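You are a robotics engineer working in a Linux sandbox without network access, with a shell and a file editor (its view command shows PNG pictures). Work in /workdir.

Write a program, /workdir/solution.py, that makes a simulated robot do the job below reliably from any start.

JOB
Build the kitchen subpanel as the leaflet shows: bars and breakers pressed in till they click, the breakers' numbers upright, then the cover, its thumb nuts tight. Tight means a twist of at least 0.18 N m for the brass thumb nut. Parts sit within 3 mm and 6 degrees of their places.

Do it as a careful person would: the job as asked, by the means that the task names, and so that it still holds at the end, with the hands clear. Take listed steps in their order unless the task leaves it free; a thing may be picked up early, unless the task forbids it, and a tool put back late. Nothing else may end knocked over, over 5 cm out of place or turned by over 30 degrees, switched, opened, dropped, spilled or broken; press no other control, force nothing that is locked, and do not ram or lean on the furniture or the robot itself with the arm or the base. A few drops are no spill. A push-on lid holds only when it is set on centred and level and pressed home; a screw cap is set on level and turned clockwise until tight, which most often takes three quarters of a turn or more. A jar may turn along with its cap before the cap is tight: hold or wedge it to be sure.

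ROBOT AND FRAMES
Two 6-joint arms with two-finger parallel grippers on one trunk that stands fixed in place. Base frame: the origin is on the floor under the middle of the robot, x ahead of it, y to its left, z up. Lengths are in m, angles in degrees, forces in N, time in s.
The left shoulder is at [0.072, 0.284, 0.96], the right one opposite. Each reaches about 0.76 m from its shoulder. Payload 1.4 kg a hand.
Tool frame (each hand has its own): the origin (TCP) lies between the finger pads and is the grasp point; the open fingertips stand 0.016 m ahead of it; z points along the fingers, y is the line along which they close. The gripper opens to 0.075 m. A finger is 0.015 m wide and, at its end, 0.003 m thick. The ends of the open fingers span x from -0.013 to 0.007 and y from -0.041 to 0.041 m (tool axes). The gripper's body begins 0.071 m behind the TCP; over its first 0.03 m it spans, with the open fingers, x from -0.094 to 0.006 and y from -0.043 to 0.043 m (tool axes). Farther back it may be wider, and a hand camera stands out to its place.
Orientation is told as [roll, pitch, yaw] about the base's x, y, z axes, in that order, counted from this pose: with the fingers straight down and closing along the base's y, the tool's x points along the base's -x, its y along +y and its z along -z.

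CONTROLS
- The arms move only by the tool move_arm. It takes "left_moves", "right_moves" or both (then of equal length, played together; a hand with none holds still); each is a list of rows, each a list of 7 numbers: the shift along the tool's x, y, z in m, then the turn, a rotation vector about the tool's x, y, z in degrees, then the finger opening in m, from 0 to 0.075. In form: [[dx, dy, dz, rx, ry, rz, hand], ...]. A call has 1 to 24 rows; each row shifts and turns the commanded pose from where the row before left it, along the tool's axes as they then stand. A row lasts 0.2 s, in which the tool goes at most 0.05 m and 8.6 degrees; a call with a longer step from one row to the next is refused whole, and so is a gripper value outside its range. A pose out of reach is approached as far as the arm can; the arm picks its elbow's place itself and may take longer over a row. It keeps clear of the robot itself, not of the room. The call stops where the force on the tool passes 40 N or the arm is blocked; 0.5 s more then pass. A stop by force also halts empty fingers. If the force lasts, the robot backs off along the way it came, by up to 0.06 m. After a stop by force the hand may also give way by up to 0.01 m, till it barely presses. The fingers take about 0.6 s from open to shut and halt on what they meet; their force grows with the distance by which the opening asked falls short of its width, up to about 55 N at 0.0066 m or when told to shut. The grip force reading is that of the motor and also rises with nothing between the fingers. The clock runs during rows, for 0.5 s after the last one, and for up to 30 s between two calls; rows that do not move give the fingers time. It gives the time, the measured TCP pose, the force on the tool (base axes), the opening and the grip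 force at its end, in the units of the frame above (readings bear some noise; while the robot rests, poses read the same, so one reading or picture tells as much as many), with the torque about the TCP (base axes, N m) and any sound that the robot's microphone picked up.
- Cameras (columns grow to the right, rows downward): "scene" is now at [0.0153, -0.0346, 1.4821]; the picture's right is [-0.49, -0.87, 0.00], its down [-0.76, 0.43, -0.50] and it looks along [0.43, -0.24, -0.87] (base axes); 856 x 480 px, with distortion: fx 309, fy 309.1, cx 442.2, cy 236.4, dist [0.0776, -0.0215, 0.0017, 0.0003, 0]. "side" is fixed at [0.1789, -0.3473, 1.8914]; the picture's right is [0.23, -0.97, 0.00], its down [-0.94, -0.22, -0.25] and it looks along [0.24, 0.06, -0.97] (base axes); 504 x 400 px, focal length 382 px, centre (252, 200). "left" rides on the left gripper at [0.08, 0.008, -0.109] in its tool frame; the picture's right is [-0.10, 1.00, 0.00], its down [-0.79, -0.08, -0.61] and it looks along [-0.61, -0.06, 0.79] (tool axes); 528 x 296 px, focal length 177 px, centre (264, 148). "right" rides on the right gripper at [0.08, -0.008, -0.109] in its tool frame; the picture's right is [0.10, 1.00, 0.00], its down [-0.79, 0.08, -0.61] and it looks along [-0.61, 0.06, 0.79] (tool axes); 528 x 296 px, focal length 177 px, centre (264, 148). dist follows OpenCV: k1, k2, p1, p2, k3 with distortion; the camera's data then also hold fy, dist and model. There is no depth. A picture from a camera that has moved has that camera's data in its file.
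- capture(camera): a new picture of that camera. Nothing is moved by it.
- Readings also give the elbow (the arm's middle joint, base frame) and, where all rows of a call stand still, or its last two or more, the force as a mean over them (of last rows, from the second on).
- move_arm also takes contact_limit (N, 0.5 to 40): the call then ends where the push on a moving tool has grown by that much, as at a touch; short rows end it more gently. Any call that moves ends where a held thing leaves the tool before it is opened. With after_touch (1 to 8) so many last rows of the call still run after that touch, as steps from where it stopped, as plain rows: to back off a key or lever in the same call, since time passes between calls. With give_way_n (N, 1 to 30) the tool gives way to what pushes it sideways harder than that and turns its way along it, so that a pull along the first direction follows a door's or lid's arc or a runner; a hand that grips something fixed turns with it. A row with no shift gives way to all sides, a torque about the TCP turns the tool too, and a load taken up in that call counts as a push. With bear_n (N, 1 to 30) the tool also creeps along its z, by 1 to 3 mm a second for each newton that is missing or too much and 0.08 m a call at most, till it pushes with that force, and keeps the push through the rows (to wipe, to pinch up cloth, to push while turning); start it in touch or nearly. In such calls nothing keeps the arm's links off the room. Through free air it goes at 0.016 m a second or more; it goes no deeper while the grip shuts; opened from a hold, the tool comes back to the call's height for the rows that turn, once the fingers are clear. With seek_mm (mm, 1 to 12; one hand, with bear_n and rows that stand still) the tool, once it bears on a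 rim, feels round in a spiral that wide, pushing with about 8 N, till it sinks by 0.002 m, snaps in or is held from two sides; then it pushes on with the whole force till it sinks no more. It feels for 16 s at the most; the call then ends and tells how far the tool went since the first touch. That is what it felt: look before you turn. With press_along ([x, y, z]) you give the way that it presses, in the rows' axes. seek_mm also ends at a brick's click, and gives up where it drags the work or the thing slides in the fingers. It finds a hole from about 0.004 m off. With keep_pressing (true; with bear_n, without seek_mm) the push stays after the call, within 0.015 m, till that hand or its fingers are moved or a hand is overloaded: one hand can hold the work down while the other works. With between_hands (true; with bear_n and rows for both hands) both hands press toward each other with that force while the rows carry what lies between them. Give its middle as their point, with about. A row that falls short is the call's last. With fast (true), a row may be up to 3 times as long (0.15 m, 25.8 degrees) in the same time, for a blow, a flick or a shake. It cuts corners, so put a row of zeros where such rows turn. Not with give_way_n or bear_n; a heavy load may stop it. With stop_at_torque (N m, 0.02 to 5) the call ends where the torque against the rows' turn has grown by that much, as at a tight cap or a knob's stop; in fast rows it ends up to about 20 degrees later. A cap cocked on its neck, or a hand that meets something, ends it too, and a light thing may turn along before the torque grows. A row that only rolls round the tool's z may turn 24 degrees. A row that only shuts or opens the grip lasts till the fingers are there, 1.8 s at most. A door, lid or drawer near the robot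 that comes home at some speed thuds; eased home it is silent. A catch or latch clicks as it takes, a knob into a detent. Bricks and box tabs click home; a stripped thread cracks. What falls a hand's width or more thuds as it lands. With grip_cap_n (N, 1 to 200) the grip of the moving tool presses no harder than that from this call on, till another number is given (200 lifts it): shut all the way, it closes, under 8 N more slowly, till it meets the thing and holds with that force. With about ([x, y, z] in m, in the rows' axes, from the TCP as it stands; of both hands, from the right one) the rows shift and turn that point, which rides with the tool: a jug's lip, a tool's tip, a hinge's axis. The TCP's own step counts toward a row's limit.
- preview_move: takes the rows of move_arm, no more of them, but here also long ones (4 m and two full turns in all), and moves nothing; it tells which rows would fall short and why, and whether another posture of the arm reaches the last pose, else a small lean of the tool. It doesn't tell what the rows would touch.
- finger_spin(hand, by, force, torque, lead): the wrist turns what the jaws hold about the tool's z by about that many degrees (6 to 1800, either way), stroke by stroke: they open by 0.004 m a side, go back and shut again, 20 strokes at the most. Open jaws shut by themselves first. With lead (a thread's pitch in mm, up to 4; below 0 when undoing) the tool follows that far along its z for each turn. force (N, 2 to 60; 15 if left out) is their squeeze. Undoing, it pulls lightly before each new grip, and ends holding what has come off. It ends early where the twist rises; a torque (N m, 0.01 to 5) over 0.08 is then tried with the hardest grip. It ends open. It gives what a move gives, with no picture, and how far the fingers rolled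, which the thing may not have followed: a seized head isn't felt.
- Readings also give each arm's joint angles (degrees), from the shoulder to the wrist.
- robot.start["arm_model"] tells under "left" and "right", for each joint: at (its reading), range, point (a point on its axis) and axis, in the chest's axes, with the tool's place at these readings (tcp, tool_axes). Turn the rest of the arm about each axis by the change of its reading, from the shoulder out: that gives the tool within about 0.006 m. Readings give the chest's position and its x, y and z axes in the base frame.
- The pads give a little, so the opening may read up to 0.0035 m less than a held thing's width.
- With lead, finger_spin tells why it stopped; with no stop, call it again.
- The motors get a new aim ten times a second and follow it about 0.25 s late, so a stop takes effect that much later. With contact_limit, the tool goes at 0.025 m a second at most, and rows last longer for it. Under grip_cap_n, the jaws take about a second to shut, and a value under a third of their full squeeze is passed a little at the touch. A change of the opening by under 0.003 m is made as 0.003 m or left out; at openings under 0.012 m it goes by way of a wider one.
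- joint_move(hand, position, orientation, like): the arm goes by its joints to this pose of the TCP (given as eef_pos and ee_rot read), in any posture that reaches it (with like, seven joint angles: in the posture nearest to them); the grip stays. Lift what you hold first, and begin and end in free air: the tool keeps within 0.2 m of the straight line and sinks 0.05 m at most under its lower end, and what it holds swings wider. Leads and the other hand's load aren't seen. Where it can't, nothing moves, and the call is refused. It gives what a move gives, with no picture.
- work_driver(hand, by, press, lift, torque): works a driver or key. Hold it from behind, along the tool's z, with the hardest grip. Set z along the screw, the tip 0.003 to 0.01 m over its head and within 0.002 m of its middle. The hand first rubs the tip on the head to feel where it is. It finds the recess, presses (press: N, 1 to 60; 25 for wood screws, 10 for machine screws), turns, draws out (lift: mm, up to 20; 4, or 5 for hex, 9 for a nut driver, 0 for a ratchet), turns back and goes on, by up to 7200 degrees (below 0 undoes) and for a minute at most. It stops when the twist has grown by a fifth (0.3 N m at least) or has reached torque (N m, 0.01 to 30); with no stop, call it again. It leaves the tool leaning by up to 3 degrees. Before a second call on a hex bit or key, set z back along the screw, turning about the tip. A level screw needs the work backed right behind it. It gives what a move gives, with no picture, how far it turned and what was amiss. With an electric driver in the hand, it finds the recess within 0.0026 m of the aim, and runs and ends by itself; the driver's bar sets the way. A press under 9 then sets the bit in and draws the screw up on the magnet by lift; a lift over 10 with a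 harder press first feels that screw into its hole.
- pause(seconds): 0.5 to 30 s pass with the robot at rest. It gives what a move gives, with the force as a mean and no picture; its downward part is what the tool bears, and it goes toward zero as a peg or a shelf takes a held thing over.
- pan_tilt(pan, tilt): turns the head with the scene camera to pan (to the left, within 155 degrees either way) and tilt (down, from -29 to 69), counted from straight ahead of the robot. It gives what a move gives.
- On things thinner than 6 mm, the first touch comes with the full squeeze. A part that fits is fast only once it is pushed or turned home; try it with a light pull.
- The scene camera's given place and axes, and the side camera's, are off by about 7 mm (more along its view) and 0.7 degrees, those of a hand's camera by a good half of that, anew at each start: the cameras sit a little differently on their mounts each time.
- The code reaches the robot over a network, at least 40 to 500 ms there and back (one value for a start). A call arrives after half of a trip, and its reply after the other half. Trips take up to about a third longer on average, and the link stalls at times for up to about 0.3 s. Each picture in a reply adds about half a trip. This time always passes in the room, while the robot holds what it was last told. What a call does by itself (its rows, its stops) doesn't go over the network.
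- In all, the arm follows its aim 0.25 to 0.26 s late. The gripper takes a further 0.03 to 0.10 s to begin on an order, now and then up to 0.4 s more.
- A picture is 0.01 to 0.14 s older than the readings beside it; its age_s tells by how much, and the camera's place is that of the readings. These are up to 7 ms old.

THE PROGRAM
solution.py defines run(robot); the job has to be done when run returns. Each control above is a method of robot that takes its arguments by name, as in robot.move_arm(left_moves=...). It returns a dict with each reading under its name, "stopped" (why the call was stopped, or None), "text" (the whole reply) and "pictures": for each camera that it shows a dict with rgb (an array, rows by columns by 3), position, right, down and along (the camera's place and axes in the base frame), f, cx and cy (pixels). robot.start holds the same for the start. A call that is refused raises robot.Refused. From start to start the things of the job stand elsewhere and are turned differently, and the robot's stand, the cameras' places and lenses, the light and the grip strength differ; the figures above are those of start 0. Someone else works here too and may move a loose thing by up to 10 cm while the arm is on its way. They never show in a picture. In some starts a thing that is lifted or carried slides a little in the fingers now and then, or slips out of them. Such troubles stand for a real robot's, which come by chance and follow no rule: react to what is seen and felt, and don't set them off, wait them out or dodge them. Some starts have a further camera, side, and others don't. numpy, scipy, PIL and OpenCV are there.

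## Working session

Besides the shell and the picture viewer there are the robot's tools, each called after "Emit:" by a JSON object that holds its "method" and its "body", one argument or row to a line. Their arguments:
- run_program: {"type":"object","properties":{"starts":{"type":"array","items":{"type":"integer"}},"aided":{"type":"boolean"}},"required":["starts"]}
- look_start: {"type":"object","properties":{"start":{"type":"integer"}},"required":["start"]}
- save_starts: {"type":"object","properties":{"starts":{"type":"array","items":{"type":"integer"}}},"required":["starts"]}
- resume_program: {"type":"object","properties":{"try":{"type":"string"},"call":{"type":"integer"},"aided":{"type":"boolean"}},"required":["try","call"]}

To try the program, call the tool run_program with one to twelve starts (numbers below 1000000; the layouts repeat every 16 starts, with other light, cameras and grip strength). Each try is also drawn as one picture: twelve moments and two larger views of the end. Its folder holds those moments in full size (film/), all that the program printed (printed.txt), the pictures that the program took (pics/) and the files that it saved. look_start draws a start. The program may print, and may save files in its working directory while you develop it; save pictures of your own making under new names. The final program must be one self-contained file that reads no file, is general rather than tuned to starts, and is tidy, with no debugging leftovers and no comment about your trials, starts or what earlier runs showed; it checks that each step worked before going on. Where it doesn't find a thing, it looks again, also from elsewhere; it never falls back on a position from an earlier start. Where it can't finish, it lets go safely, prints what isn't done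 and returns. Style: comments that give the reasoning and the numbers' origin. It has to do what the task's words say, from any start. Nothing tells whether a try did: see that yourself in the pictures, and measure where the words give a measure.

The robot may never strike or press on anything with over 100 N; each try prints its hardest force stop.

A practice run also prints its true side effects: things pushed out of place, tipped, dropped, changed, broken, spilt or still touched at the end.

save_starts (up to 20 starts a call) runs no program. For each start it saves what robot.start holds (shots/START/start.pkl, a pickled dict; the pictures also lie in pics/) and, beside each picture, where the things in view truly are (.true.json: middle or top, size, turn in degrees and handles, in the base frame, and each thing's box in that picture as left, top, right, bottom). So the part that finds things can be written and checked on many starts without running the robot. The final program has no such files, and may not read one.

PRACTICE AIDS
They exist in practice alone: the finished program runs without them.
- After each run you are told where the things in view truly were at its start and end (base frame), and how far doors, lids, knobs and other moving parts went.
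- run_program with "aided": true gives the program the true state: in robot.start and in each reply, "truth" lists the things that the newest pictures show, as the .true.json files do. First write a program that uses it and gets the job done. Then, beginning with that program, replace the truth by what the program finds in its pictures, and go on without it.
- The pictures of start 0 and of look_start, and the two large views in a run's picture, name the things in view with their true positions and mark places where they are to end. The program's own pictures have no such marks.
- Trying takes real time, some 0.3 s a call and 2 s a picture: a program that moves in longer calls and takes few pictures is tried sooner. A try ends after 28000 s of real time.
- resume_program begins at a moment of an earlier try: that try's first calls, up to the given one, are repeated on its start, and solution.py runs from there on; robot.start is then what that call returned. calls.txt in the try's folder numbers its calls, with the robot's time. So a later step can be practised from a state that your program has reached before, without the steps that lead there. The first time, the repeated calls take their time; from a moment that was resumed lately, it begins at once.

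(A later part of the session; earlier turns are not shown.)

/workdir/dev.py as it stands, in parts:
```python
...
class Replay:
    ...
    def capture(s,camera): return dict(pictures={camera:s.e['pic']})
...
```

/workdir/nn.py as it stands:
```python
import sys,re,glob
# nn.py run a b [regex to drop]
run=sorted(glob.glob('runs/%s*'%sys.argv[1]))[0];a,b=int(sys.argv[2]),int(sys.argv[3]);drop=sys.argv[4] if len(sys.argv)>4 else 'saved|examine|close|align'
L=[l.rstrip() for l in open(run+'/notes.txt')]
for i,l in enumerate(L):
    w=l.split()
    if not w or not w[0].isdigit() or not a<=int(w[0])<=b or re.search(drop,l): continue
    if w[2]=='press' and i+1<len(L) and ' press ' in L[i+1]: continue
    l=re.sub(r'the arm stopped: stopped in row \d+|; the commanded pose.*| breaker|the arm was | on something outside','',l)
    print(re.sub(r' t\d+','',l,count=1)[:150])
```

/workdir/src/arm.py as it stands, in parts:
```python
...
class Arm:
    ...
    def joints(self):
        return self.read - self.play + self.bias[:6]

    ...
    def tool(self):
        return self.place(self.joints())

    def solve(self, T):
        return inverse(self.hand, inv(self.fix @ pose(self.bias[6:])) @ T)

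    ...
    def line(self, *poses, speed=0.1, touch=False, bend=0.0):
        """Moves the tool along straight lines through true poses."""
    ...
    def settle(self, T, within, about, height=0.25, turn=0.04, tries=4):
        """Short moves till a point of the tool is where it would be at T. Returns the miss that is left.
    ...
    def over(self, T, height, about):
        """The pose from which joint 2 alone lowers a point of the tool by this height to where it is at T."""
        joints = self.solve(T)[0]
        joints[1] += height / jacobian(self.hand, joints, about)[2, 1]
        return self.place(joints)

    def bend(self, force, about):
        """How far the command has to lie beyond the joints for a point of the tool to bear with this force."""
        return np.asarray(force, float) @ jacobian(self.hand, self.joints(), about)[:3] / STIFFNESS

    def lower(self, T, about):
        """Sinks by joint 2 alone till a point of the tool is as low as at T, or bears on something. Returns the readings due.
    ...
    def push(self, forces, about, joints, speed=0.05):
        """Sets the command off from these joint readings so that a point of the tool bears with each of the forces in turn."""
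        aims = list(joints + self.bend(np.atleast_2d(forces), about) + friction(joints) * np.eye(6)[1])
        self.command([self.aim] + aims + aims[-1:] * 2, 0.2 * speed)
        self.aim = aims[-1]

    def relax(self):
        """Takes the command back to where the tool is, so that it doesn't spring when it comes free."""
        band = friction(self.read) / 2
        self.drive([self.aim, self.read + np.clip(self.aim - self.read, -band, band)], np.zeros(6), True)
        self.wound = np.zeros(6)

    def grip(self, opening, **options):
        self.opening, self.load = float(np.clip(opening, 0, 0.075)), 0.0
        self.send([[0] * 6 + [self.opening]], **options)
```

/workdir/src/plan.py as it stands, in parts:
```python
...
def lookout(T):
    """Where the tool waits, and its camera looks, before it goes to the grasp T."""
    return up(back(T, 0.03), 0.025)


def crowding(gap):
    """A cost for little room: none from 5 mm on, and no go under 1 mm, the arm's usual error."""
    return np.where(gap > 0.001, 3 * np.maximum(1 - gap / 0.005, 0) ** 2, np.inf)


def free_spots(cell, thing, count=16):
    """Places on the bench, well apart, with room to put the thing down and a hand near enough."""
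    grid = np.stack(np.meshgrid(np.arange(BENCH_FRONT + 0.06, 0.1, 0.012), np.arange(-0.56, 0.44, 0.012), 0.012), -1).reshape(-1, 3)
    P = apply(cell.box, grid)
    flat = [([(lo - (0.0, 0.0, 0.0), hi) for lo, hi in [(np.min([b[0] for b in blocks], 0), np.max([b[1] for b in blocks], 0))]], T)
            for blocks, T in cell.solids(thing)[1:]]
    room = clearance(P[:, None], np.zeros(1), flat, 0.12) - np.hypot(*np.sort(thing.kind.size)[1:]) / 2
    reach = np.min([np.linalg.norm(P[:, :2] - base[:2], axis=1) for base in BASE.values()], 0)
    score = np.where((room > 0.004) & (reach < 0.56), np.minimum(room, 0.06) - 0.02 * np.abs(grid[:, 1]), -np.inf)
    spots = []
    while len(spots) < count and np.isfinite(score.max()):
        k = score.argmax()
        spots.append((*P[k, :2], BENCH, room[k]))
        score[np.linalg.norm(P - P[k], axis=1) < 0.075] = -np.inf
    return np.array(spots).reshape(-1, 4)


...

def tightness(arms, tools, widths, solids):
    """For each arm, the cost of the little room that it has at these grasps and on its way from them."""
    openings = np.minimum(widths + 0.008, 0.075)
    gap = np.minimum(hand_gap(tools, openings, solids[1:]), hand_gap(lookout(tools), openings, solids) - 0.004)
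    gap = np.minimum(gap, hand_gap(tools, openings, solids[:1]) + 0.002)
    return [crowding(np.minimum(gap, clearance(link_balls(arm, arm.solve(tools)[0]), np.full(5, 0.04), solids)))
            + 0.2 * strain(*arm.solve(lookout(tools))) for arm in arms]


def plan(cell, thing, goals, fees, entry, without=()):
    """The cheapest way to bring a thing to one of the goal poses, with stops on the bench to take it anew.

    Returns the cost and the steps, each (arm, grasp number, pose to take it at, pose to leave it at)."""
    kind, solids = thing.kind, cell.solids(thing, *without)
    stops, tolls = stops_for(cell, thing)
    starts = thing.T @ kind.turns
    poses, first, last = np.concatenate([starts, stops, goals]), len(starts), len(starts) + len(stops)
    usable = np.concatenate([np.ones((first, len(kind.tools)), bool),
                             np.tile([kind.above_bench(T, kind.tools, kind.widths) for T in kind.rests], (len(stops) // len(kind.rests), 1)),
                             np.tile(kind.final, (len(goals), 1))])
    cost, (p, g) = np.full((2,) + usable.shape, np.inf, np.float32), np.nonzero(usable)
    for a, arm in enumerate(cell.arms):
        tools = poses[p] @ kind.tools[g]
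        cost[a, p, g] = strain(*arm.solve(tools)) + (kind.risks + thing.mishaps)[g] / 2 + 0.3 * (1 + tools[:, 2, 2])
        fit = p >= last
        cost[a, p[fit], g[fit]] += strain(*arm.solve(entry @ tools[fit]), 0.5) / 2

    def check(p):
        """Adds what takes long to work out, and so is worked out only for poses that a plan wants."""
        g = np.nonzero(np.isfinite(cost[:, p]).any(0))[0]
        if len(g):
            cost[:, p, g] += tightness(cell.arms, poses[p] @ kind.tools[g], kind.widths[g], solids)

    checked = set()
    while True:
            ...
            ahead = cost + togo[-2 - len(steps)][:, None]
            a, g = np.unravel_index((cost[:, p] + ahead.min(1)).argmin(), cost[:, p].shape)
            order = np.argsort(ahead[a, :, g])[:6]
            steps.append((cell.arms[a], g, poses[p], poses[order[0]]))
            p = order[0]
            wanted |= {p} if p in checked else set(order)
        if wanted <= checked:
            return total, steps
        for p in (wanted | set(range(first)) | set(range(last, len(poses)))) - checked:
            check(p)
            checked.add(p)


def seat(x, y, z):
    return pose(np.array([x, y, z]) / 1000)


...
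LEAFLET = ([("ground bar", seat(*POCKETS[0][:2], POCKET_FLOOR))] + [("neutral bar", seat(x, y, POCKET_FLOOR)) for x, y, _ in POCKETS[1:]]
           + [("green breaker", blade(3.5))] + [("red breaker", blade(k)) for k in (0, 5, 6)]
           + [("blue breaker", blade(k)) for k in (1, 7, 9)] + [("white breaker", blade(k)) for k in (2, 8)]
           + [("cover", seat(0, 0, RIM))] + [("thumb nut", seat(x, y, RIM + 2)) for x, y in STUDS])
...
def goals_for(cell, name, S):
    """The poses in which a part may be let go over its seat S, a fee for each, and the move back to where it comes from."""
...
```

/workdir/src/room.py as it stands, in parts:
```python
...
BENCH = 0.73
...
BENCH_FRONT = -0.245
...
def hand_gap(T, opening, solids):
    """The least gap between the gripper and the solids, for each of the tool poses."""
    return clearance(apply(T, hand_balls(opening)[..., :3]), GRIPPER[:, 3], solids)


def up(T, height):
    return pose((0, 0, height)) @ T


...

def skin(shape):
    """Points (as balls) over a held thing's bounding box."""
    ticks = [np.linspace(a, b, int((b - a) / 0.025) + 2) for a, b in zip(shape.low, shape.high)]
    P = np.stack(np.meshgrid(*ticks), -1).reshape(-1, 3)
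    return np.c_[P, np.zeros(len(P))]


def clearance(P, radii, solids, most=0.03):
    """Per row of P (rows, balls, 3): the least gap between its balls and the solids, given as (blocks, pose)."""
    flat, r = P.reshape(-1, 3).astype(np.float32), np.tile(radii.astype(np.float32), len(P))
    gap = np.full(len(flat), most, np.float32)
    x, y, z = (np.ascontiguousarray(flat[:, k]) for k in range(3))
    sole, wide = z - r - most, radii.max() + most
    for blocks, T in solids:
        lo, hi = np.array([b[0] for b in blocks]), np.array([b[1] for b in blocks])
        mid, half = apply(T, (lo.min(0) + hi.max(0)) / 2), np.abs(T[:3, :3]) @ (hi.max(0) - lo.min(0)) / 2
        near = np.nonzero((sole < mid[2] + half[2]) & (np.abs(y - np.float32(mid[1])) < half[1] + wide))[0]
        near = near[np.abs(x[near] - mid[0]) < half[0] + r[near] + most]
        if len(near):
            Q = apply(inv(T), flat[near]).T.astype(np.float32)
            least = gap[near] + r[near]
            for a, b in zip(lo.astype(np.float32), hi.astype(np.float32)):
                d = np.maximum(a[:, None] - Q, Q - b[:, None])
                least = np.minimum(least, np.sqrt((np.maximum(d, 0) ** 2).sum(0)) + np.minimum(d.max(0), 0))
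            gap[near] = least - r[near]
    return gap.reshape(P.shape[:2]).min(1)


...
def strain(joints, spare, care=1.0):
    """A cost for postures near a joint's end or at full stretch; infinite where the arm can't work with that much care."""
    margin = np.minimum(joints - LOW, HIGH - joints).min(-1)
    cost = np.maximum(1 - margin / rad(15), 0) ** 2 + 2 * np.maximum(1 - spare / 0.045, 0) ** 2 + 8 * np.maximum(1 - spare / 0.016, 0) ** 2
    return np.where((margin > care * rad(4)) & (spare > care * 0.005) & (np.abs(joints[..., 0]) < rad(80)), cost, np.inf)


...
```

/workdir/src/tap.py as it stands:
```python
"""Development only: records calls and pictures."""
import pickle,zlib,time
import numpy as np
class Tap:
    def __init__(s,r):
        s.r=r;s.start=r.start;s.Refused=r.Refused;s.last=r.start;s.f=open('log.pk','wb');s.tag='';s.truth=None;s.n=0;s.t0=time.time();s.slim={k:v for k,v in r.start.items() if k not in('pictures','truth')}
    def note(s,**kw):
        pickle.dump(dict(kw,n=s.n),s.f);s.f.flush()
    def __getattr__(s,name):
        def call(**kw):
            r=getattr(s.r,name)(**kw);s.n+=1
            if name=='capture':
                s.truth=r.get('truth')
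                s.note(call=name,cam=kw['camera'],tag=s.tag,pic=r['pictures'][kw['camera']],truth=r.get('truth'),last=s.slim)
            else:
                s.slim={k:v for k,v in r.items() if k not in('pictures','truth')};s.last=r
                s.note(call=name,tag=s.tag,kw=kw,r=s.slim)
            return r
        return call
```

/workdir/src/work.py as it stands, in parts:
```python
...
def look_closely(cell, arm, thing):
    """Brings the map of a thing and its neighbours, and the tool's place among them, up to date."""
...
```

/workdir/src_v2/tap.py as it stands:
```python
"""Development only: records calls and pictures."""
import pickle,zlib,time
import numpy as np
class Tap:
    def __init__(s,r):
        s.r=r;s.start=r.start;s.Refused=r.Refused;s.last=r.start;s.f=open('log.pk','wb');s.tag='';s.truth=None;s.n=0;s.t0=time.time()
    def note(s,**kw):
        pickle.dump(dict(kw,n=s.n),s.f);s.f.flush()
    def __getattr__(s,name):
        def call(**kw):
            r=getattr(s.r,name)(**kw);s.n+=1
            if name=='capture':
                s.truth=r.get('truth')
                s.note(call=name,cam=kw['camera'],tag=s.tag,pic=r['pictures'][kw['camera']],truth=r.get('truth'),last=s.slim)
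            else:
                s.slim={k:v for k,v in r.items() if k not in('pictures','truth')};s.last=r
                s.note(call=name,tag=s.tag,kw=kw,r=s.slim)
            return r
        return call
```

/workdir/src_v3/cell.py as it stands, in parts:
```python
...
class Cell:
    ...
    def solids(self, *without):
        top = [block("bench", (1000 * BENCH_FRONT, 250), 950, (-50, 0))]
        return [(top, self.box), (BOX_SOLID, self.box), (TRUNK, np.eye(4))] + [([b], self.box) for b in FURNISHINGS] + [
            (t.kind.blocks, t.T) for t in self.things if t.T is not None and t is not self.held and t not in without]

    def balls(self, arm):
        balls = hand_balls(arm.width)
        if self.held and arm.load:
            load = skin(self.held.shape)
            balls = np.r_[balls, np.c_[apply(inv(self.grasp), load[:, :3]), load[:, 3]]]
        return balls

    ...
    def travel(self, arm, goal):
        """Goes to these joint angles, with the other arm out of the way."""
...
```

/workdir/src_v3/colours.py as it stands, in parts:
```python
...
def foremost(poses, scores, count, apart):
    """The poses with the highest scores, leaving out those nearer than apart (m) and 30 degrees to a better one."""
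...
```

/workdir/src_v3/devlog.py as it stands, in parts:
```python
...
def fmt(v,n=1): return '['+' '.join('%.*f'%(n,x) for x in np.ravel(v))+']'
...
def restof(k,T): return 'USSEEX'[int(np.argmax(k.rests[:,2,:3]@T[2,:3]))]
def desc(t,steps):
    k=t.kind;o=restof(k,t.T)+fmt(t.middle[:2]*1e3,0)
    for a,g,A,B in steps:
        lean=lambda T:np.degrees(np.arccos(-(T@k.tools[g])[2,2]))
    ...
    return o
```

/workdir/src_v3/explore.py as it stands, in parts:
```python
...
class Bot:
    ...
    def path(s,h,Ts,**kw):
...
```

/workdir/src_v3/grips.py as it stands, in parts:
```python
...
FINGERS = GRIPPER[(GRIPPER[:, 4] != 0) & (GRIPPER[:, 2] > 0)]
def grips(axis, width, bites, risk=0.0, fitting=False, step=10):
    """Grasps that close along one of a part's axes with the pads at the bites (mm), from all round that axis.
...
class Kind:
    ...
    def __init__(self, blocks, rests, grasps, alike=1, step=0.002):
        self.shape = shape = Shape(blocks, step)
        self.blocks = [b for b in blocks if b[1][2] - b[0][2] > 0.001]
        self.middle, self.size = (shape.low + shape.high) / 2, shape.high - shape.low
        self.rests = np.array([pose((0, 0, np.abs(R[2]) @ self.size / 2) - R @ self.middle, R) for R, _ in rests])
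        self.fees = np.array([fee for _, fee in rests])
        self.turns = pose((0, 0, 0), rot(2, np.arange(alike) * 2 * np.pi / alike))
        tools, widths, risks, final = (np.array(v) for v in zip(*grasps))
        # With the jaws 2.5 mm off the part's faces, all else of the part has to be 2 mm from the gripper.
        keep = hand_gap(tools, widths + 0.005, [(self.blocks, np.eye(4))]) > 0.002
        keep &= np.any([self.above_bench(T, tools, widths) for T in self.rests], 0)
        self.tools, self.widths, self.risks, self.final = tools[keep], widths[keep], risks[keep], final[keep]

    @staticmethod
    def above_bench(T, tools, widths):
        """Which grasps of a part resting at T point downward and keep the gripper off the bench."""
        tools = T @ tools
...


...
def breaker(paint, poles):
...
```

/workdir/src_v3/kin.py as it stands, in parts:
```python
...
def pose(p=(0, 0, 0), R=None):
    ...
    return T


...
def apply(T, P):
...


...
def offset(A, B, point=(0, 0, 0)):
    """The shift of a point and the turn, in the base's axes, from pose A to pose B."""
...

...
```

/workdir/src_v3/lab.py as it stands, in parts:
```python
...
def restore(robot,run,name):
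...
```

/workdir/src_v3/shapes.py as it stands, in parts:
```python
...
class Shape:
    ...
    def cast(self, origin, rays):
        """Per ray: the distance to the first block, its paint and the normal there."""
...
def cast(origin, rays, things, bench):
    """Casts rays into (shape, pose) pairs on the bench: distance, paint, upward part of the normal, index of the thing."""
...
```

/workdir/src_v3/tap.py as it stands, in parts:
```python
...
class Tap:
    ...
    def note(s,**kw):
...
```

View /workdir/v/a.png

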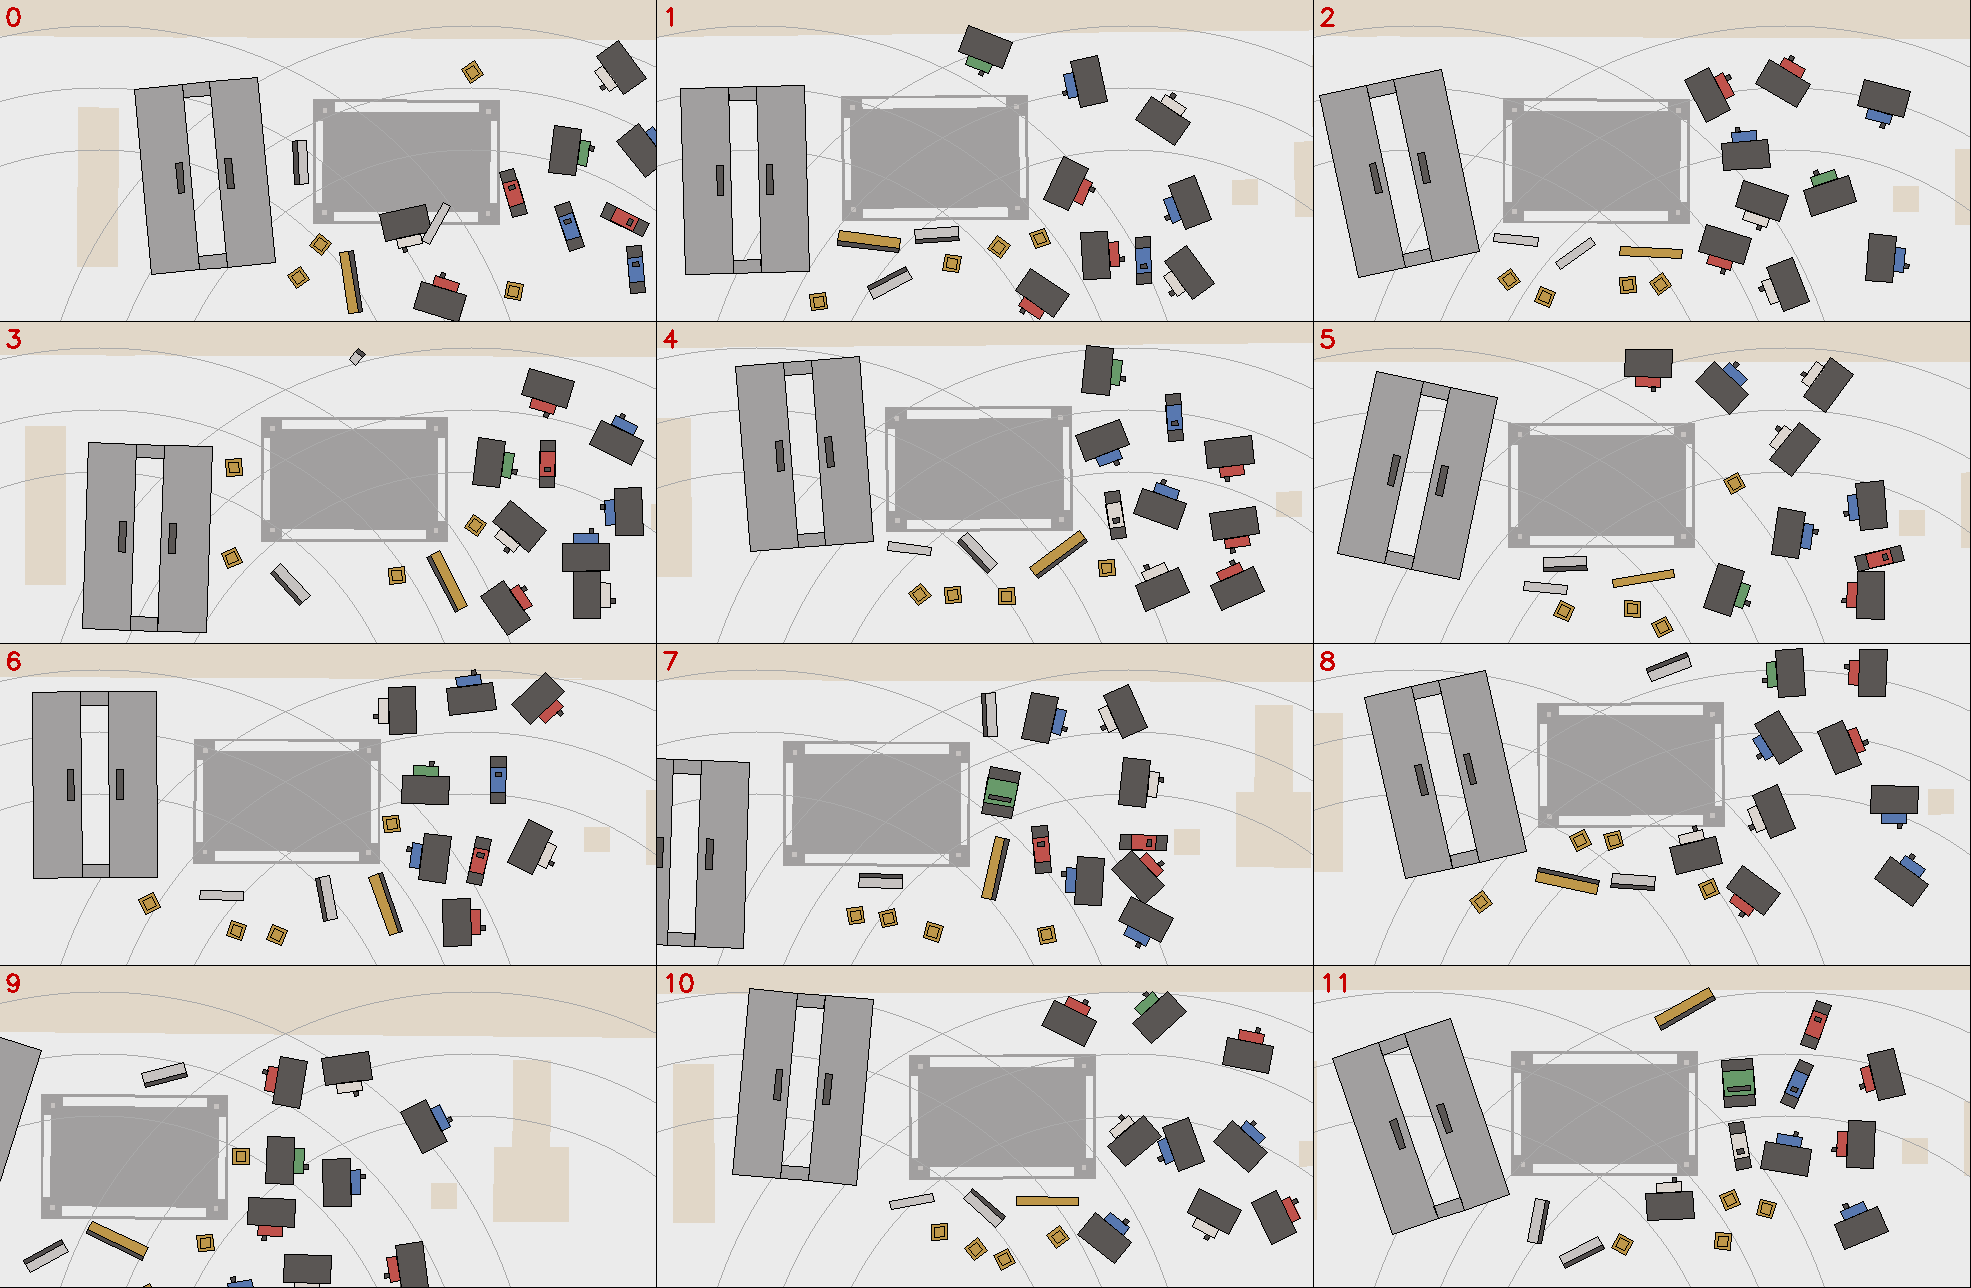

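```bash
cd /workdir && cat > sol_drag.py <<'E'
import sys,os,pickle,traceback
os.environ['OPENBLAS_NUM_THREADS']='1'
sys.path[:0]=['/workdir/src','/workdir']
from work import *
from tap import Tap
def tn(m):
    D.robot.capture(camera='scene')
    t=min(D.robot.truth,key=lambda t:np.linalg.norm(np.array(t['centre'])-m))
    return np.r_[np.array(t['centre'])*1e3,t['yaw'],t['tilt']]
def reach_for(cell, points):
    yaws, leans, rolls = rad(np.mgrid[-45:46:15, 0:71:7, -110:111:22].reshape(3, -1))
    options = []
    for arm in cell.arms:
        R = rot(2, np.arctan2(*(points.mean(0) - BASE[arm.hand])[1::-1]) + yaws) @ rot(1, -leans) @ rot(2, rolls) @ DOWN
        low = FINGERS[((R @ FINGERS[:, :3].T)[:, 2] - FINGERS[:, 3]).argmin(1)]
        tips = low[:, :3] - low[:, 3:4] * R[:, 2]
        tools = pose(points[:, None] - (R @ tips[..., None])[..., 0], R)
        cost = strain(*arm.solve(tools)).max(0) + strain(*arm.solve(lookout(tools[0]))) / 4 + leans + 200 * (0.016 - tips[:, 2])
        ok = np.nonzero(np.isfinite(cost))[0]
        if len(ok):
            cost[ok] += crowding(hand_gap(up(tools[:, ok], 0.005).reshape(-1, 4, 4), 0.0, cell.solids()).reshape(-1, len(ok)).min(0))
        options.append((cost.min(), arm, tools[:, cost.argmin()], tips[cost.argmin()]))
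    return min(options, key=lambda option: option[0])
def drag(cell,thing,p,d,force):
    """p: offset from the top's middle in the thing's frame, d: world shift"""
    def pts():
        P=apply(thing.T,thing.kind.middle+p);P[2]=BENCH+np.abs(thing.T[2,:3])@thing.kind.size
        return P+np.outer((0,.5,1),d)
    cost,arm,tools,tip=reach_for(cell,pts())
    if not np.isfinite(cost): return note('no reach')
    arm.grip(0);cell.travel(arm,arm.solve(lookout(tools[0]))[0])
    old=pts();look_closely(cell,arm,thing);tools=pose(pts()-old)@tools
    before=tn(thing.middle);T0=thing.T
    arm.settle(arm.over(tools[0],.008,tip),.002,tip,turn=.01)
    arm.push((0,0,-force),tip,arm.lower(tools[0],tip));a=arm.tool()
    arm.line(*tools[1:],speed=.04,touch=True,bend=arm.bend(force*(.5*np.array(d)/np.linalg.norm(d)-(0,0,1)),tip))
    b=arm.tool();arm.relax();arm.line(up(arm.tool(),.02),lookout(arm.tool()))
    after=tn(thing.middle+np.array(d)*.7)
    note(thing.name,'F',force,'lever',fmt((old[0]-thing.middle)[:2]*1e3,0),'want',fmt(np.array(d[:2])*1e3,0),'tip',fmt(offset(a,b,tip)[:3]*1e3,0),'part',fmt(after-before,0),'lean %.0f a6 %.0f cost %.1f'%(np.degrees(np.arccos(-b[2,2])),np.degrees(arm.joints()[5]),cost))
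    m=thing.middle;thing.T=pose(m+(after-before)[:3]*(1e-3,1e-3,0),rot(2,rad((after-before)[3])))@pose(-m)@T0
def run(robot):
    cv2.setNumThreads(1)
    D.robot=robot=Tap(robot)
    C=restore(robot,'029_start1',67)
    near=lambda x,y:min(C.things,key=lambda t:np.linalg.norm(t.middle[:2]-(x,y)))
    try:
        t=near(.669,-.238)
        for p,d,f in (((0,0,-.008),(-.05,0,0),3),((-.028,0,-.012),(0,-.04,0),3),((.028,0,-.012),(0,.04,0),3),((-.028,0,-.012),(0,-.03,0),1.5),((0,0,-.008),(-.03,-.03,0),5)): drag(C,t,np.array(p),d,f)
        t=near(.716,-.079)
        for p,d,f in (((0,0,-.004),(0,-.06,0),3),((0,0,-.004),(-.01,-.07,0),3)): drag(C,t,np.array(p),d,f)
        t=near(.351,.073)
        for p,d,f in (((0,.025,0),(-.025,0,0),2),((0,0,0),(0,.04,0),2),((0,-.025,0),(.02,.01,0),2)): drag(C,t,np.array(p),d,f)
    except Exception: note(traceback.format_exc()[-600:],loud=True)
E
cp sol_drag.py solution.py
```

```text
(no output)
```

Emit:
{"method": "resume_program", "body": {
  "try": "029_start1",
  "call": 67,
  "aided": true
}}

```text
start 1: the program ran to its end; ended at 318 s after 128 calls; force stops 0; side effects: none; picture: runs/037_start1/film.png
truly, at the start (base frame, m): grey subpanel cover middle [0.517, 0.306, 0.74], turned 0.0 degrees; red breaker middle [0.501, -0.222, 0.742], turned 66.0 degrees; blue breaker middle [0.47, -0.399, 0.742], turned -66.0 degrees; white breaker middle [0.616, -0.375, 0.742], turned 147.0 degrees; wide green breaker middle [0.716, -0.079, 0.755], turned -20.0 degrees; red breaker middle [0.321, -0.164, 0.742], turned -18.0 degrees; red breaker middle [0.391, -0.27, 0.742], turned 93.0 degrees; blue breaker middle [0.38, -0.335, 0.764], turned -88.0 degrees; white breaker middle [0.355, -0.399,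 0.742], turned -54.0 degrees; blue breaker middle [0.669, -0.238, 0.742], turned -77.0 degrees; short neutral bar middle [0.351, 0.073, 0.737], turned -62.0 degrees; short neutral bar middle [0.425, -0.002, 0.737], turned 92.0 degrees; long brass ground bar middle [0.416, 0.106, 0.737], turned 82.0 degrees; brass thumb nut middle [0.32, 0.188, 0.738], turned -46.0 degrees; brass thumb nut middle [0.379, -0.026, 0.738], turned 85.0 degrees; brass thumb nut middle [0.418, -0.167, 0.738], turned -94.0 degrees
truly, at the end (base frame, m): grey subpanel cover middle [0.551, 0.001, 0.802], turned -90.0 degrees; red breaker middle [0.501, -0.222, 0.742], turned 66.0 degrees; blue breaker middle [0.47, -0.399, 0.742], turned -66.0 degrees; white breaker middle [0.613, -0.382, 0.742], turned 152.0 degrees; wide green breaker middle [0.71, -0.151, 0.755], turned -20.0 degrees; red breaker middle [0.321, -0.164, 0.742], turned -18.0 degrees; red breaker middle [0.391, -0.27, 0.742], turned 93.0 degrees; blue breaker middle [0.38, -0.335, 0.764], turned -88.0 degrees; white breaker middle [0.355, -0.399, 0.742], turned -54.0 degrees; blue breaker middle [0.608, -0.286, 0.742], turned -136.0 degrees; short neutral bar middle [0.341, 0.115, 0.737], turned -51.0 degrees; short neutral bar middle [0.425, -0.002, 0.737], turned 92.0 degrees; long brass ground bar middle [0.403, 0.202, 0.737], turned 82.0 degrees; brass thumb nut middle [0.32, 0.188, 0.738], turned -46.0 degrees; brass thumb nut middle [0.379, -0.026, 0.738], turned 85.0 degrees; brass thumb nut middle [0.418, -0.167, 0.738], turned -94.0 degrees
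```

```bash
cd /workdir; python nn.py 037 0 9999 'saved|examine|close'
```

```text
80 blue F 3 lever [1 -7] want [-50 0] tip [-50 -3 1] part [-50 -3 0 0 0] lean 29 a6 101 cost 0.5
92 blue F 3 lever [31 -4] want [0 -40] tip [1 -46 0] part [8 -28 0 -28 0] lean 21 a6 -95 cost 0.5
103 blue F 3 lever [-30 -4] want [0 40] tip [1 46 -0] part [2 35 0 -18 0] lean 14 a6 -93 cost 0.2
118 blue F 1.5 lever [17 -27] want [0 -30] tip [1 -30 1] part [7 -26 0 -12 0] lean 22 a6 102 cost 0.4
133 blue F 5 lever [-5 -5] want [-30 -30] tip [-29 -30 1] part [-28 -26 0 -1 0] lean 21 a6 -96 cost 0.4
145 green F 3 lever [4 -2] want [0 -60] tip [-7 -69 -9] part [1 -23 0 1 0] lean 47 a6 -95 cost 1.1
159 green F 3 lever [4 0] want [-10 -70] tip [-10 -70 0] part [-7 -49 0 -1 0] lean 56 a6 91 cost 1.1
172 neutral bar F 2 lever [-10 23] want [-25 0] tip [-23 -1 1] part [-20 2 0 5 0] lean 0 a6 -81 cost -0.0
184 neutral bar F 2 lever [0 1] want [0 40] tip [1 38 0] part [2 36 0 1 0] lean 0 a6 -86 cost -0.0
195 neutral bar F 2 lever [14 -20] want [20 10] tip [24 14 -1] part [8 4 0 5 0] lean 0 a6 -85 cost -0.0
```

```bash
cd /workdir && python - <<'E'
s=open('src/grips.py').read()
s=s.replace('''        keep &= np.any([self.above_bench(T, tools, widths) for T in self.rests], 0)
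        self.tools, self.widths, self.risks, self.final = tools[keep], widths[keep], risks[keep], final[keep]
''','''        clear = np.array([self.above_bench(T, tools, widths) for T in self.rests])
        keep &= clear.any(0)
        self.tools, self.widths, self.risks, self.final, self.clear = tools[keep], widths[keep], risks[keep], final[keep], clear[:, keep]
        volumes = np.prod(shape.hi - shape.lo, 1)
        self.centre = volumes @ (shape.lo + shape.hi) / 2 / volumes.sum()

    def rest(self, T):
        """The number of the way to rest that a pose (or each of several) comes nearest to."""
        return (T[..., 2, :3] @ self.rests[:, 2, :3].T).argmax(-1)

    def footprint(self, rest):
        """Points, in the part's frame, that cover what it stands over when it rests so, 8 mm above the bench."""
        P = apply(self.rests[rest], np.concatenate([lattice(lo, hi, 0.018) for lo, hi, *_ in self.blocks]))
        return apply(inv(self.rests[rest]), np.unique((P * (1, 1, 0) + (0, 0, 0.008)).round(3), axis=0))
''')
open('src/grips.py','w').write(s)
s=open('src/room.py').read()
a=s.index('def skin');b=s.index('def clearance')
s=s[:a]+'''def lattice(low, high, step):
    """Points that fill a block, its faces included, at most a step apart."""
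    return np.stack(np.meshgrid(*[np.linspace(a, b, int((b - a) / step) + 2) for a, b in zip(low, high)]), -1).reshape(-1, 3)


'''+s[b:]
open('src/room.py','w').write(s)
s=open('src/cell.py').read()
s=s.replace('''            load = skin(self.held.shape)
            balls = np.r_[balls, np.c_[apply(inv(self.grasp), load[:, :3]), load[:, 3]]]''','''            load = apply(inv(self.grasp), lattice(self.held.shape.low, self.held.shape.high, 0.025))
            balls = np.r_[balls, np.c_[load, np.zeros(len(load))]]''')
open('src/cell.py','w').write(s)
s=open('src/plan.py').read()
a=s.index('def free_spots');b=s.index('def tightness')
s=s[:a]+'''def room_at(kind, poses, solids):
    """The gap between the solids and a part at each of these poses, all of one way to rest."""
    points = kind.footprint(kind.rest(poses[0]))
    return clearance(apply(poses, points), np.zeros(len(points)), solids[1:])


def stops_for(cell, thing, without=(), avoid=None):
    """Poses on the bench in which a thing may be put down, well apart and near enough to an arm, and a toll for each."""
    kind, solids = thing.kind, cell.solids(thing, *without)
    grid = lattice((BENCH_FRONT + 0.05, -0.56, 0.012), (0.1, 0.44, 0.012), 0.012)[::2]
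    P = apply(cell.box, grid)
    hulls = [([(np.min([b[0] for b in blocks], 0), np.max([b[1] for b in blocks], 0))], T) for blocks, T in solids[1:]]
    room = clearance(P[:, None], np.zeros(1), hulls, 0.2) - np.sort(kind.size)[1] / 2
    reach = np.min([np.linalg.norm(P[:, :2] - base[:2], axis=1) for base in BASE.values()], 0)
    score = np.where((room > 0.004) & (reach < 0.56), np.minimum(room, 0.07) - 0.02 * np.abs(grid[:, 1]), -np.inf)
    if avoid is not None:
        score[np.linalg.norm(P - avoid, axis=1) < 0.18] = -np.inf
    spots = foremost(pose(P * (1, 1, 0) + (0, 0, BENCH)), score, 18, 0.06).reshape(-1, 1, 4, 4)
    stops = [(spots @ pose(R=rot(2, rad(np.arange(0, 360, 30)))) @ T).reshape(-1, 4, 4) for T in kind.rests]
    gaps = np.concatenate([room_at(kind, poses, solids) if len(poses) else [] for poses in stops])
    tolls = 0.6 * (1 - gaps / 0.03) + np.repeat(kind.fees, len(stops[0]))
    return np.concatenate(stops)[gaps > 0.007], tolls[gaps > 0.007]


'''+s[b:]
s=s.replace('''    stops, tolls = stops_for(cell, thing)
    starts''','''    stops, tolls = stops_for(cell, thing, without)
    starts''')
s=s.replace('''    usable = np.concatenate([np.ones((first, len(kind.tools)), bool),
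                             np.tile([kind.above_bench(T, kind.tools, kind.widths) for T in kind.rests], (len(stops) // len(kind.rests), 1)),
                             np.tile(kind.final, (len(goals), 1))])
''','''    usable = kind.clear[kind.rest(poses)]
    usable[:first] = True
    if entry is not None:
        usable[last:] = kind.final
''')
s=s.replace('''        fit = p >= last
        cost[a, p[fit], g[fit]] += strain(*arm.solve(entry @ tools[fit]), 0.5) / 2
''','''        if entry is not None:
            fit = p >= last
            cost[a, p[fit], g[fit]] += strain(*arm.solve(entry @ tools[fit]), 0.5) / 2
''')
s=s.replace("for p in (wanted | set(range(first)) | set(range(last, len(poses)))) - checked:","for p in (wanted | set(range(first)) | set(range(last, len(poses))[:24])) - checked:")
s=s.replace("def plan(cell, thing, goals, fees, entry, without=()):","def plan(cell, thing, goals, fees, entry=None, without=()):")
s=s.replace('''def seat(x, y, z):''','''def drag_hand(cell, points, solids):
    """The cost, the arm, the poses of its shut gripper and the point of that which best follow these points on top of a thing."""
    yaws, leans, rolls = rad(np.mgrid[-45:46:15, 0:71:7, -110:111:22].reshape(3, -1))
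    options = []
    for arm in cell.arms:
        R = rot(2, np.arctan2(*(points.mean(0) - BASE[arm.hand])[1::-1]) + yaws) @ rot(1, -leans) @ rot(2, rolls) @ DOWN
        low = FINGERS[((R @ FINGERS[:, :3].T)[:, 2] - FINGERS[:, 3]).argmin(1)]
        tips = low[:, :3] - low[:, 3:4] * R[:, 2]
        tools = pose(points[:, None] - (R @ tips[..., None])[..., 0], R)
        cost = strain(*arm.solve(tools)).max(0) + strain(*arm.solve(lookout(tools[0]))) / 4 + leans / 2 + 200 * np.maximum(0.014 - tips[:, 2], 0)
        for some in np.array_split(np.argsort(cost)[:min(np.isfinite(cost).sum(), 240)], 6):
            if len(some):
                costs = cost[some] + crowding(hand_gap(up(tools[:, some], 0.005).reshape(-1, 4, 4), 0.0, solids).reshape(-1, len(some)).min(0))
                k = some[costs.argmin()]
                options.append((costs.min(), arm, tools[:, k], tips[k]))
                if costs.min() <= cost[some[-1]]:
                    break
    return min(options, key=lambda option: option[0], default=(np.inf,))


def pulls(kind, T, solids):
    """What straight pulls with a fingertip on top can do to a part that rests at T: (pose after, start, end) for each.

    The part follows the finger like a trailer. How fast it swings round was measured on a breaker."""
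    rest = kind.rests[kind.rest(T)]
    half, middle = np.abs(rest[:3, :3]) @ kind.size / 2, apply(rest, kind.middle)
    flat, starts = np.array([(0, 0, 0), (1, 0, 0), (-1, 0, 0), (0, 1, 0), (0, -1, 0)]) * 0.0055, []
    for spot in middle + half * (0.7, 0.7, 0) * np.mgrid[-1:2, -1:2, 0:1].reshape(3, -1).T:
        depths = np.array([cast(p + (0, 0, 1), np.array([[0, 0, -1.0]]), [(kind.shape, rest)], 0)[0][0] for p in spot + flat])
        if np.ptp(depths) < 0.001 and spot[2] + 1 - depths[0] > 0.001:
            starts.append(apply(T @ inv(rest), spot + (0, 0, 1 - depths[0])))
    angles = rad(np.arange(0, 360, 30))
    steps = np.tile(0.015 * np.c_[np.cos(angles), np.sin(angles), 0 * angles], (len(starts), 1))
    starts = np.repeat(np.reshape(starts, (-1, 3)), len(angles), 0)
    poses, ends, found = np.tile(T, (len(starts), 1, 1)), starts, []
    least = min(room_at(kind, T[None], solids)[0] - 0.0005, 0.005)
    for _ in range(12):
        if len(poses):
            lever = (ends - apply(poses, kind.centre[None])[:, 0]) * (1, 1, 0)
            turn = np.cross(lever, steps)[:, 2] / (1.2 * half[:2] @ half[:2] + (lever ** 2).sum(1))
            poses, ends = pose(ends + steps, rot(2, turn)) @ pose(-ends) @ poses, ends + steps
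            free = (room_at(kind, poses, solids) > least) & (apply(inv(solids[0][1]), ends)[:, 0] > BENCH_FRONT + 0.05)
            poses, starts, ends, steps = poses[free], starts[free], ends[free], steps[free]
            found += zip(poses, starts, ends)
    return found


def plan_pull(cell, thing, without=()):
    """The cost of up to three pulls that bring a thing to where it is easy to take, and the first one's start and end."""
    kind, solids, rng = thing.kind, cell.solids(thing, *without), np.random.default_rng(len(cell.phantoms))
    g = kind.clear[kind.rest(thing.T)]

    def ease(T):
        tools = T @ kind.tools[g]
        costs = np.array([strain(*arm.solve(tools)) + (kind.risks + thing.mishaps)[g] for arm in cell.arms])
        some = np.nonzero(costs.min(0) < 2)[0]
        return (costs[:, some] + tightness(cell.arms, tools[some], kind.widths[g][some], solids)).min() if len(some) else np.inf

    def hand_cost(T, start, end):
        return drag_hand(cell, np.linspace(start, end, 3), solids)[0]

    parents, seen = [(0.0, thing.T, None)], set()
    for _ in range(3):
        children = []
        for cost, T, first in parents:
            children += [(cost + 1 + 6 * np.linalg.norm(pull[2] - pull[1]), first or pull[1:], pull) for pull in pulls(kind, T, solids)]
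        fresh, best = [], (np.inf, None)
        for cost, first, pull in sorted(children, key=lambda child: child[0]):
            key = tuple((pull[0][:2] / (0.4, 0.4, 0.4, 0.02)).round().ravel())
            if key not in seen and cost < best[0] - 0.5 and len(fresh) < 500:
                seen.add(key), fresh.append((cost, first, pull))
                # The swing is uncertain by some ten degrees.
                middle = apply(pull[0], kind.middle)
                for turn in (-0.17, 0.17):
                    if cost < best[0]:
                        cost += ease(pose(middle, rot(2, turn)) @ pose(-middle) @ pull[0]) / 2
                if cost < best[0]:
                    best = min(best, (cost + hand_cost(*pull) / 2, first), key=lambda option: option[0])
        if best[1] is not None:
            return best
        parents = [(cost + hand_cost(*pull) / 2, pull[0], first) for cost, first, pull in (fresh[k] for k in rng.permutation(len(fresh))[:16])]
        parents = [parent for parent in parents if np.isfinite(parent[0])]
    return np.inf, None


def seat(x, y, z):''')
open('src/plan.py','w').write(s)
E
cat > tplan.py <<'E'
import sys,time,os;os.environ['OPENBLAS_NUM_THREADS']='1';sys.path[:0]=['/workdir/src']
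import dev,pickle
from work import *
def load(s):
    C=pickle.load(open(f'data/{s}.det','rb'))
    for a in C.arms: a.bias[:]=0;a.fix=np.eye(4)
    for t in C.things: t.mishaps=0.
    C.phantoms=[]
    return C
if __name__=='__main__':
 lo,hi=map(int,sys.argv[1].split(':'))
 for s in map(int,sys.argv[2:]):
    C=load(s);t0=time.time();out=[];n=0
    for k,(name,S) in enumerate(LEAFLET[:hi]):
        S=C.box@S;G=goals_for(C,name,S)
        cand=[t for t in C.things if t.name==name and not t.home and t.T is not None]
        if not cand: continue
        t=cand[0]
        if k>=lo:
          res=[plan(C,t,*G) for t in cand];i=int(np.argmin([r[0] for r in res]));t=cand[i];c,steps=res[i]
          if steps is None:
            m=apply(inv(C.box)@t.T,t.kind.middle);t1=time.time()
            c,f=plan_pull(C,t) if name!='cover' else (np.inf,None);t1=time.time()-t1
            if f is None and name!='cover': c=-plan_pull(C,t,[u for u in C.things if not u.home])[0]
            out.append('NONE %s %s at %s pull %.1f %s %.0fs'%(name,restof(t.kind,t.T),fmt(m[:2]*1e3,0),c,fmt((f[1]-f[0])[:2]*1e3,0) if f else '',t1))
          else:
            n+=len(steps)
            if c-1.5*len(steps)>3.5 or len(steps)>3 or hi-lo==1: out.append('%s %.1f %s tilt%.0f'%(name,c,desc(t,steps),np.degrees(np.arccos(min(1,steps[-1][3][2,2])))))
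        t.T,t.home=S,True
    print(s,'%.0fs'%(time.time()-t0),n,out,flush=True)
E
(python tplan.py 0:17 0 1 2 3 4 5 6 7 > o1 2>&1 &) ; python tplan.py 0:17 8 9 10 11 12 13 14 > o2 2>&1; sleep 45; cat o1 o2 | sed 's/ breaker//g; s/ tilt0//g; s/NONE //g'
```

```text
0 16s 23 ['neutral bar S at [-2 170] pull 1.4 [-15 26] 1s', 'neutral bar U at [-99 -49] pull 1.3 [-15 -26] 0s', 'blue S at [27 -389] pull 1.6 [0 30] 0s', 'thumb nut U at [145 -106] pull -inf  2s']
1 13s 30 ['ground bar 7.4 S[411 119]-rz20/70-E-lx30/60-U tilt8', 'green S at [167 -78] pull 3.4 [37 -65] 1s']
2 12s 24 ['red S at [113 -190] pull 3.1 [0 -45] 1s', 'red S at [136 -307] pull 1.5 [-26 15] 0s']
3 11s 27 ['neutral bar E at [198 -5] pull 2.7 [-45 -78] 0s', 'red S at [136 -309] pull 1.4 [15 0] 0s', 'blue S at [71 -428] pull 2.1 [-78 45] 0s']
4 14s 25 ['ground bar 6.8 S[426 -187]-rz20/70-E-rx40/52-U tilt16', 'green S at [156 -204] pull 1.8 [-30 -52] 0s']
5 15s 26 ['red S at [185 -75] pull -3.1  1s', 'blue S at [166 -202] pull 1.7 [-39 -23] 0s']
6 12s 26 ['blue S at [177 -295] pull 1.9 [-45 -78] 0s', 'white S at [147 -174] pull 1.5 [0 -30] 0s']
7 12s 23 ['neutral bar S at [144 -181] pull 3.5 [0 30] 2s', 'red S at [-109 -430] pull 1.3 [0 -15] 0s', 'white S at [145 -389] pull 1.4 [7 13] 0s']
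8 10s 26 ['ground bar 10.4 S[419 52]-lz40/50-E-rx40/54-U tilt24', 'neutral bar S at [158 -62] pull -inf  0s', 'red S at [32 -347] pull 1.5 [-15 26] 0s', 'red S at [148 -379] pull 1.7 [-15 26] 0s', 'cover 10.1 U[590 248]-lx50/50-U']
9 15s 31 ['neutral bar S at [132 -48] pull 6.7 [0 180] 4s']
10 14s 22 ['green S at [169 -246] pull 1.8 [-52 -30] 0s', 'red S at [161 -114] pull 5.3 [0 -180] 2s', 'red S at [111 -399] pull 4.0 [-65 37] 2s', 'blue S at [-49 -281] pull 1.3 [7 -13] 0s']
11 11s 23 ['ground bar S at [169 -129] pull -4.0  2s', 'red S at [60 -442] pull 1.6 [30 -52] 0s']
12 11s 28 []
13 13s 30 ['green 10.3 S[685 -65]-lz50/40-E-ry30/60-U-ly20/20-U', 'white S at [100 -423] pull 1.9 [-78 -45] 0s']
14 9s 33 ['ground bar 10.8 S[473 -68]-lz30/60-E-lx70/31-U tilt24']
```

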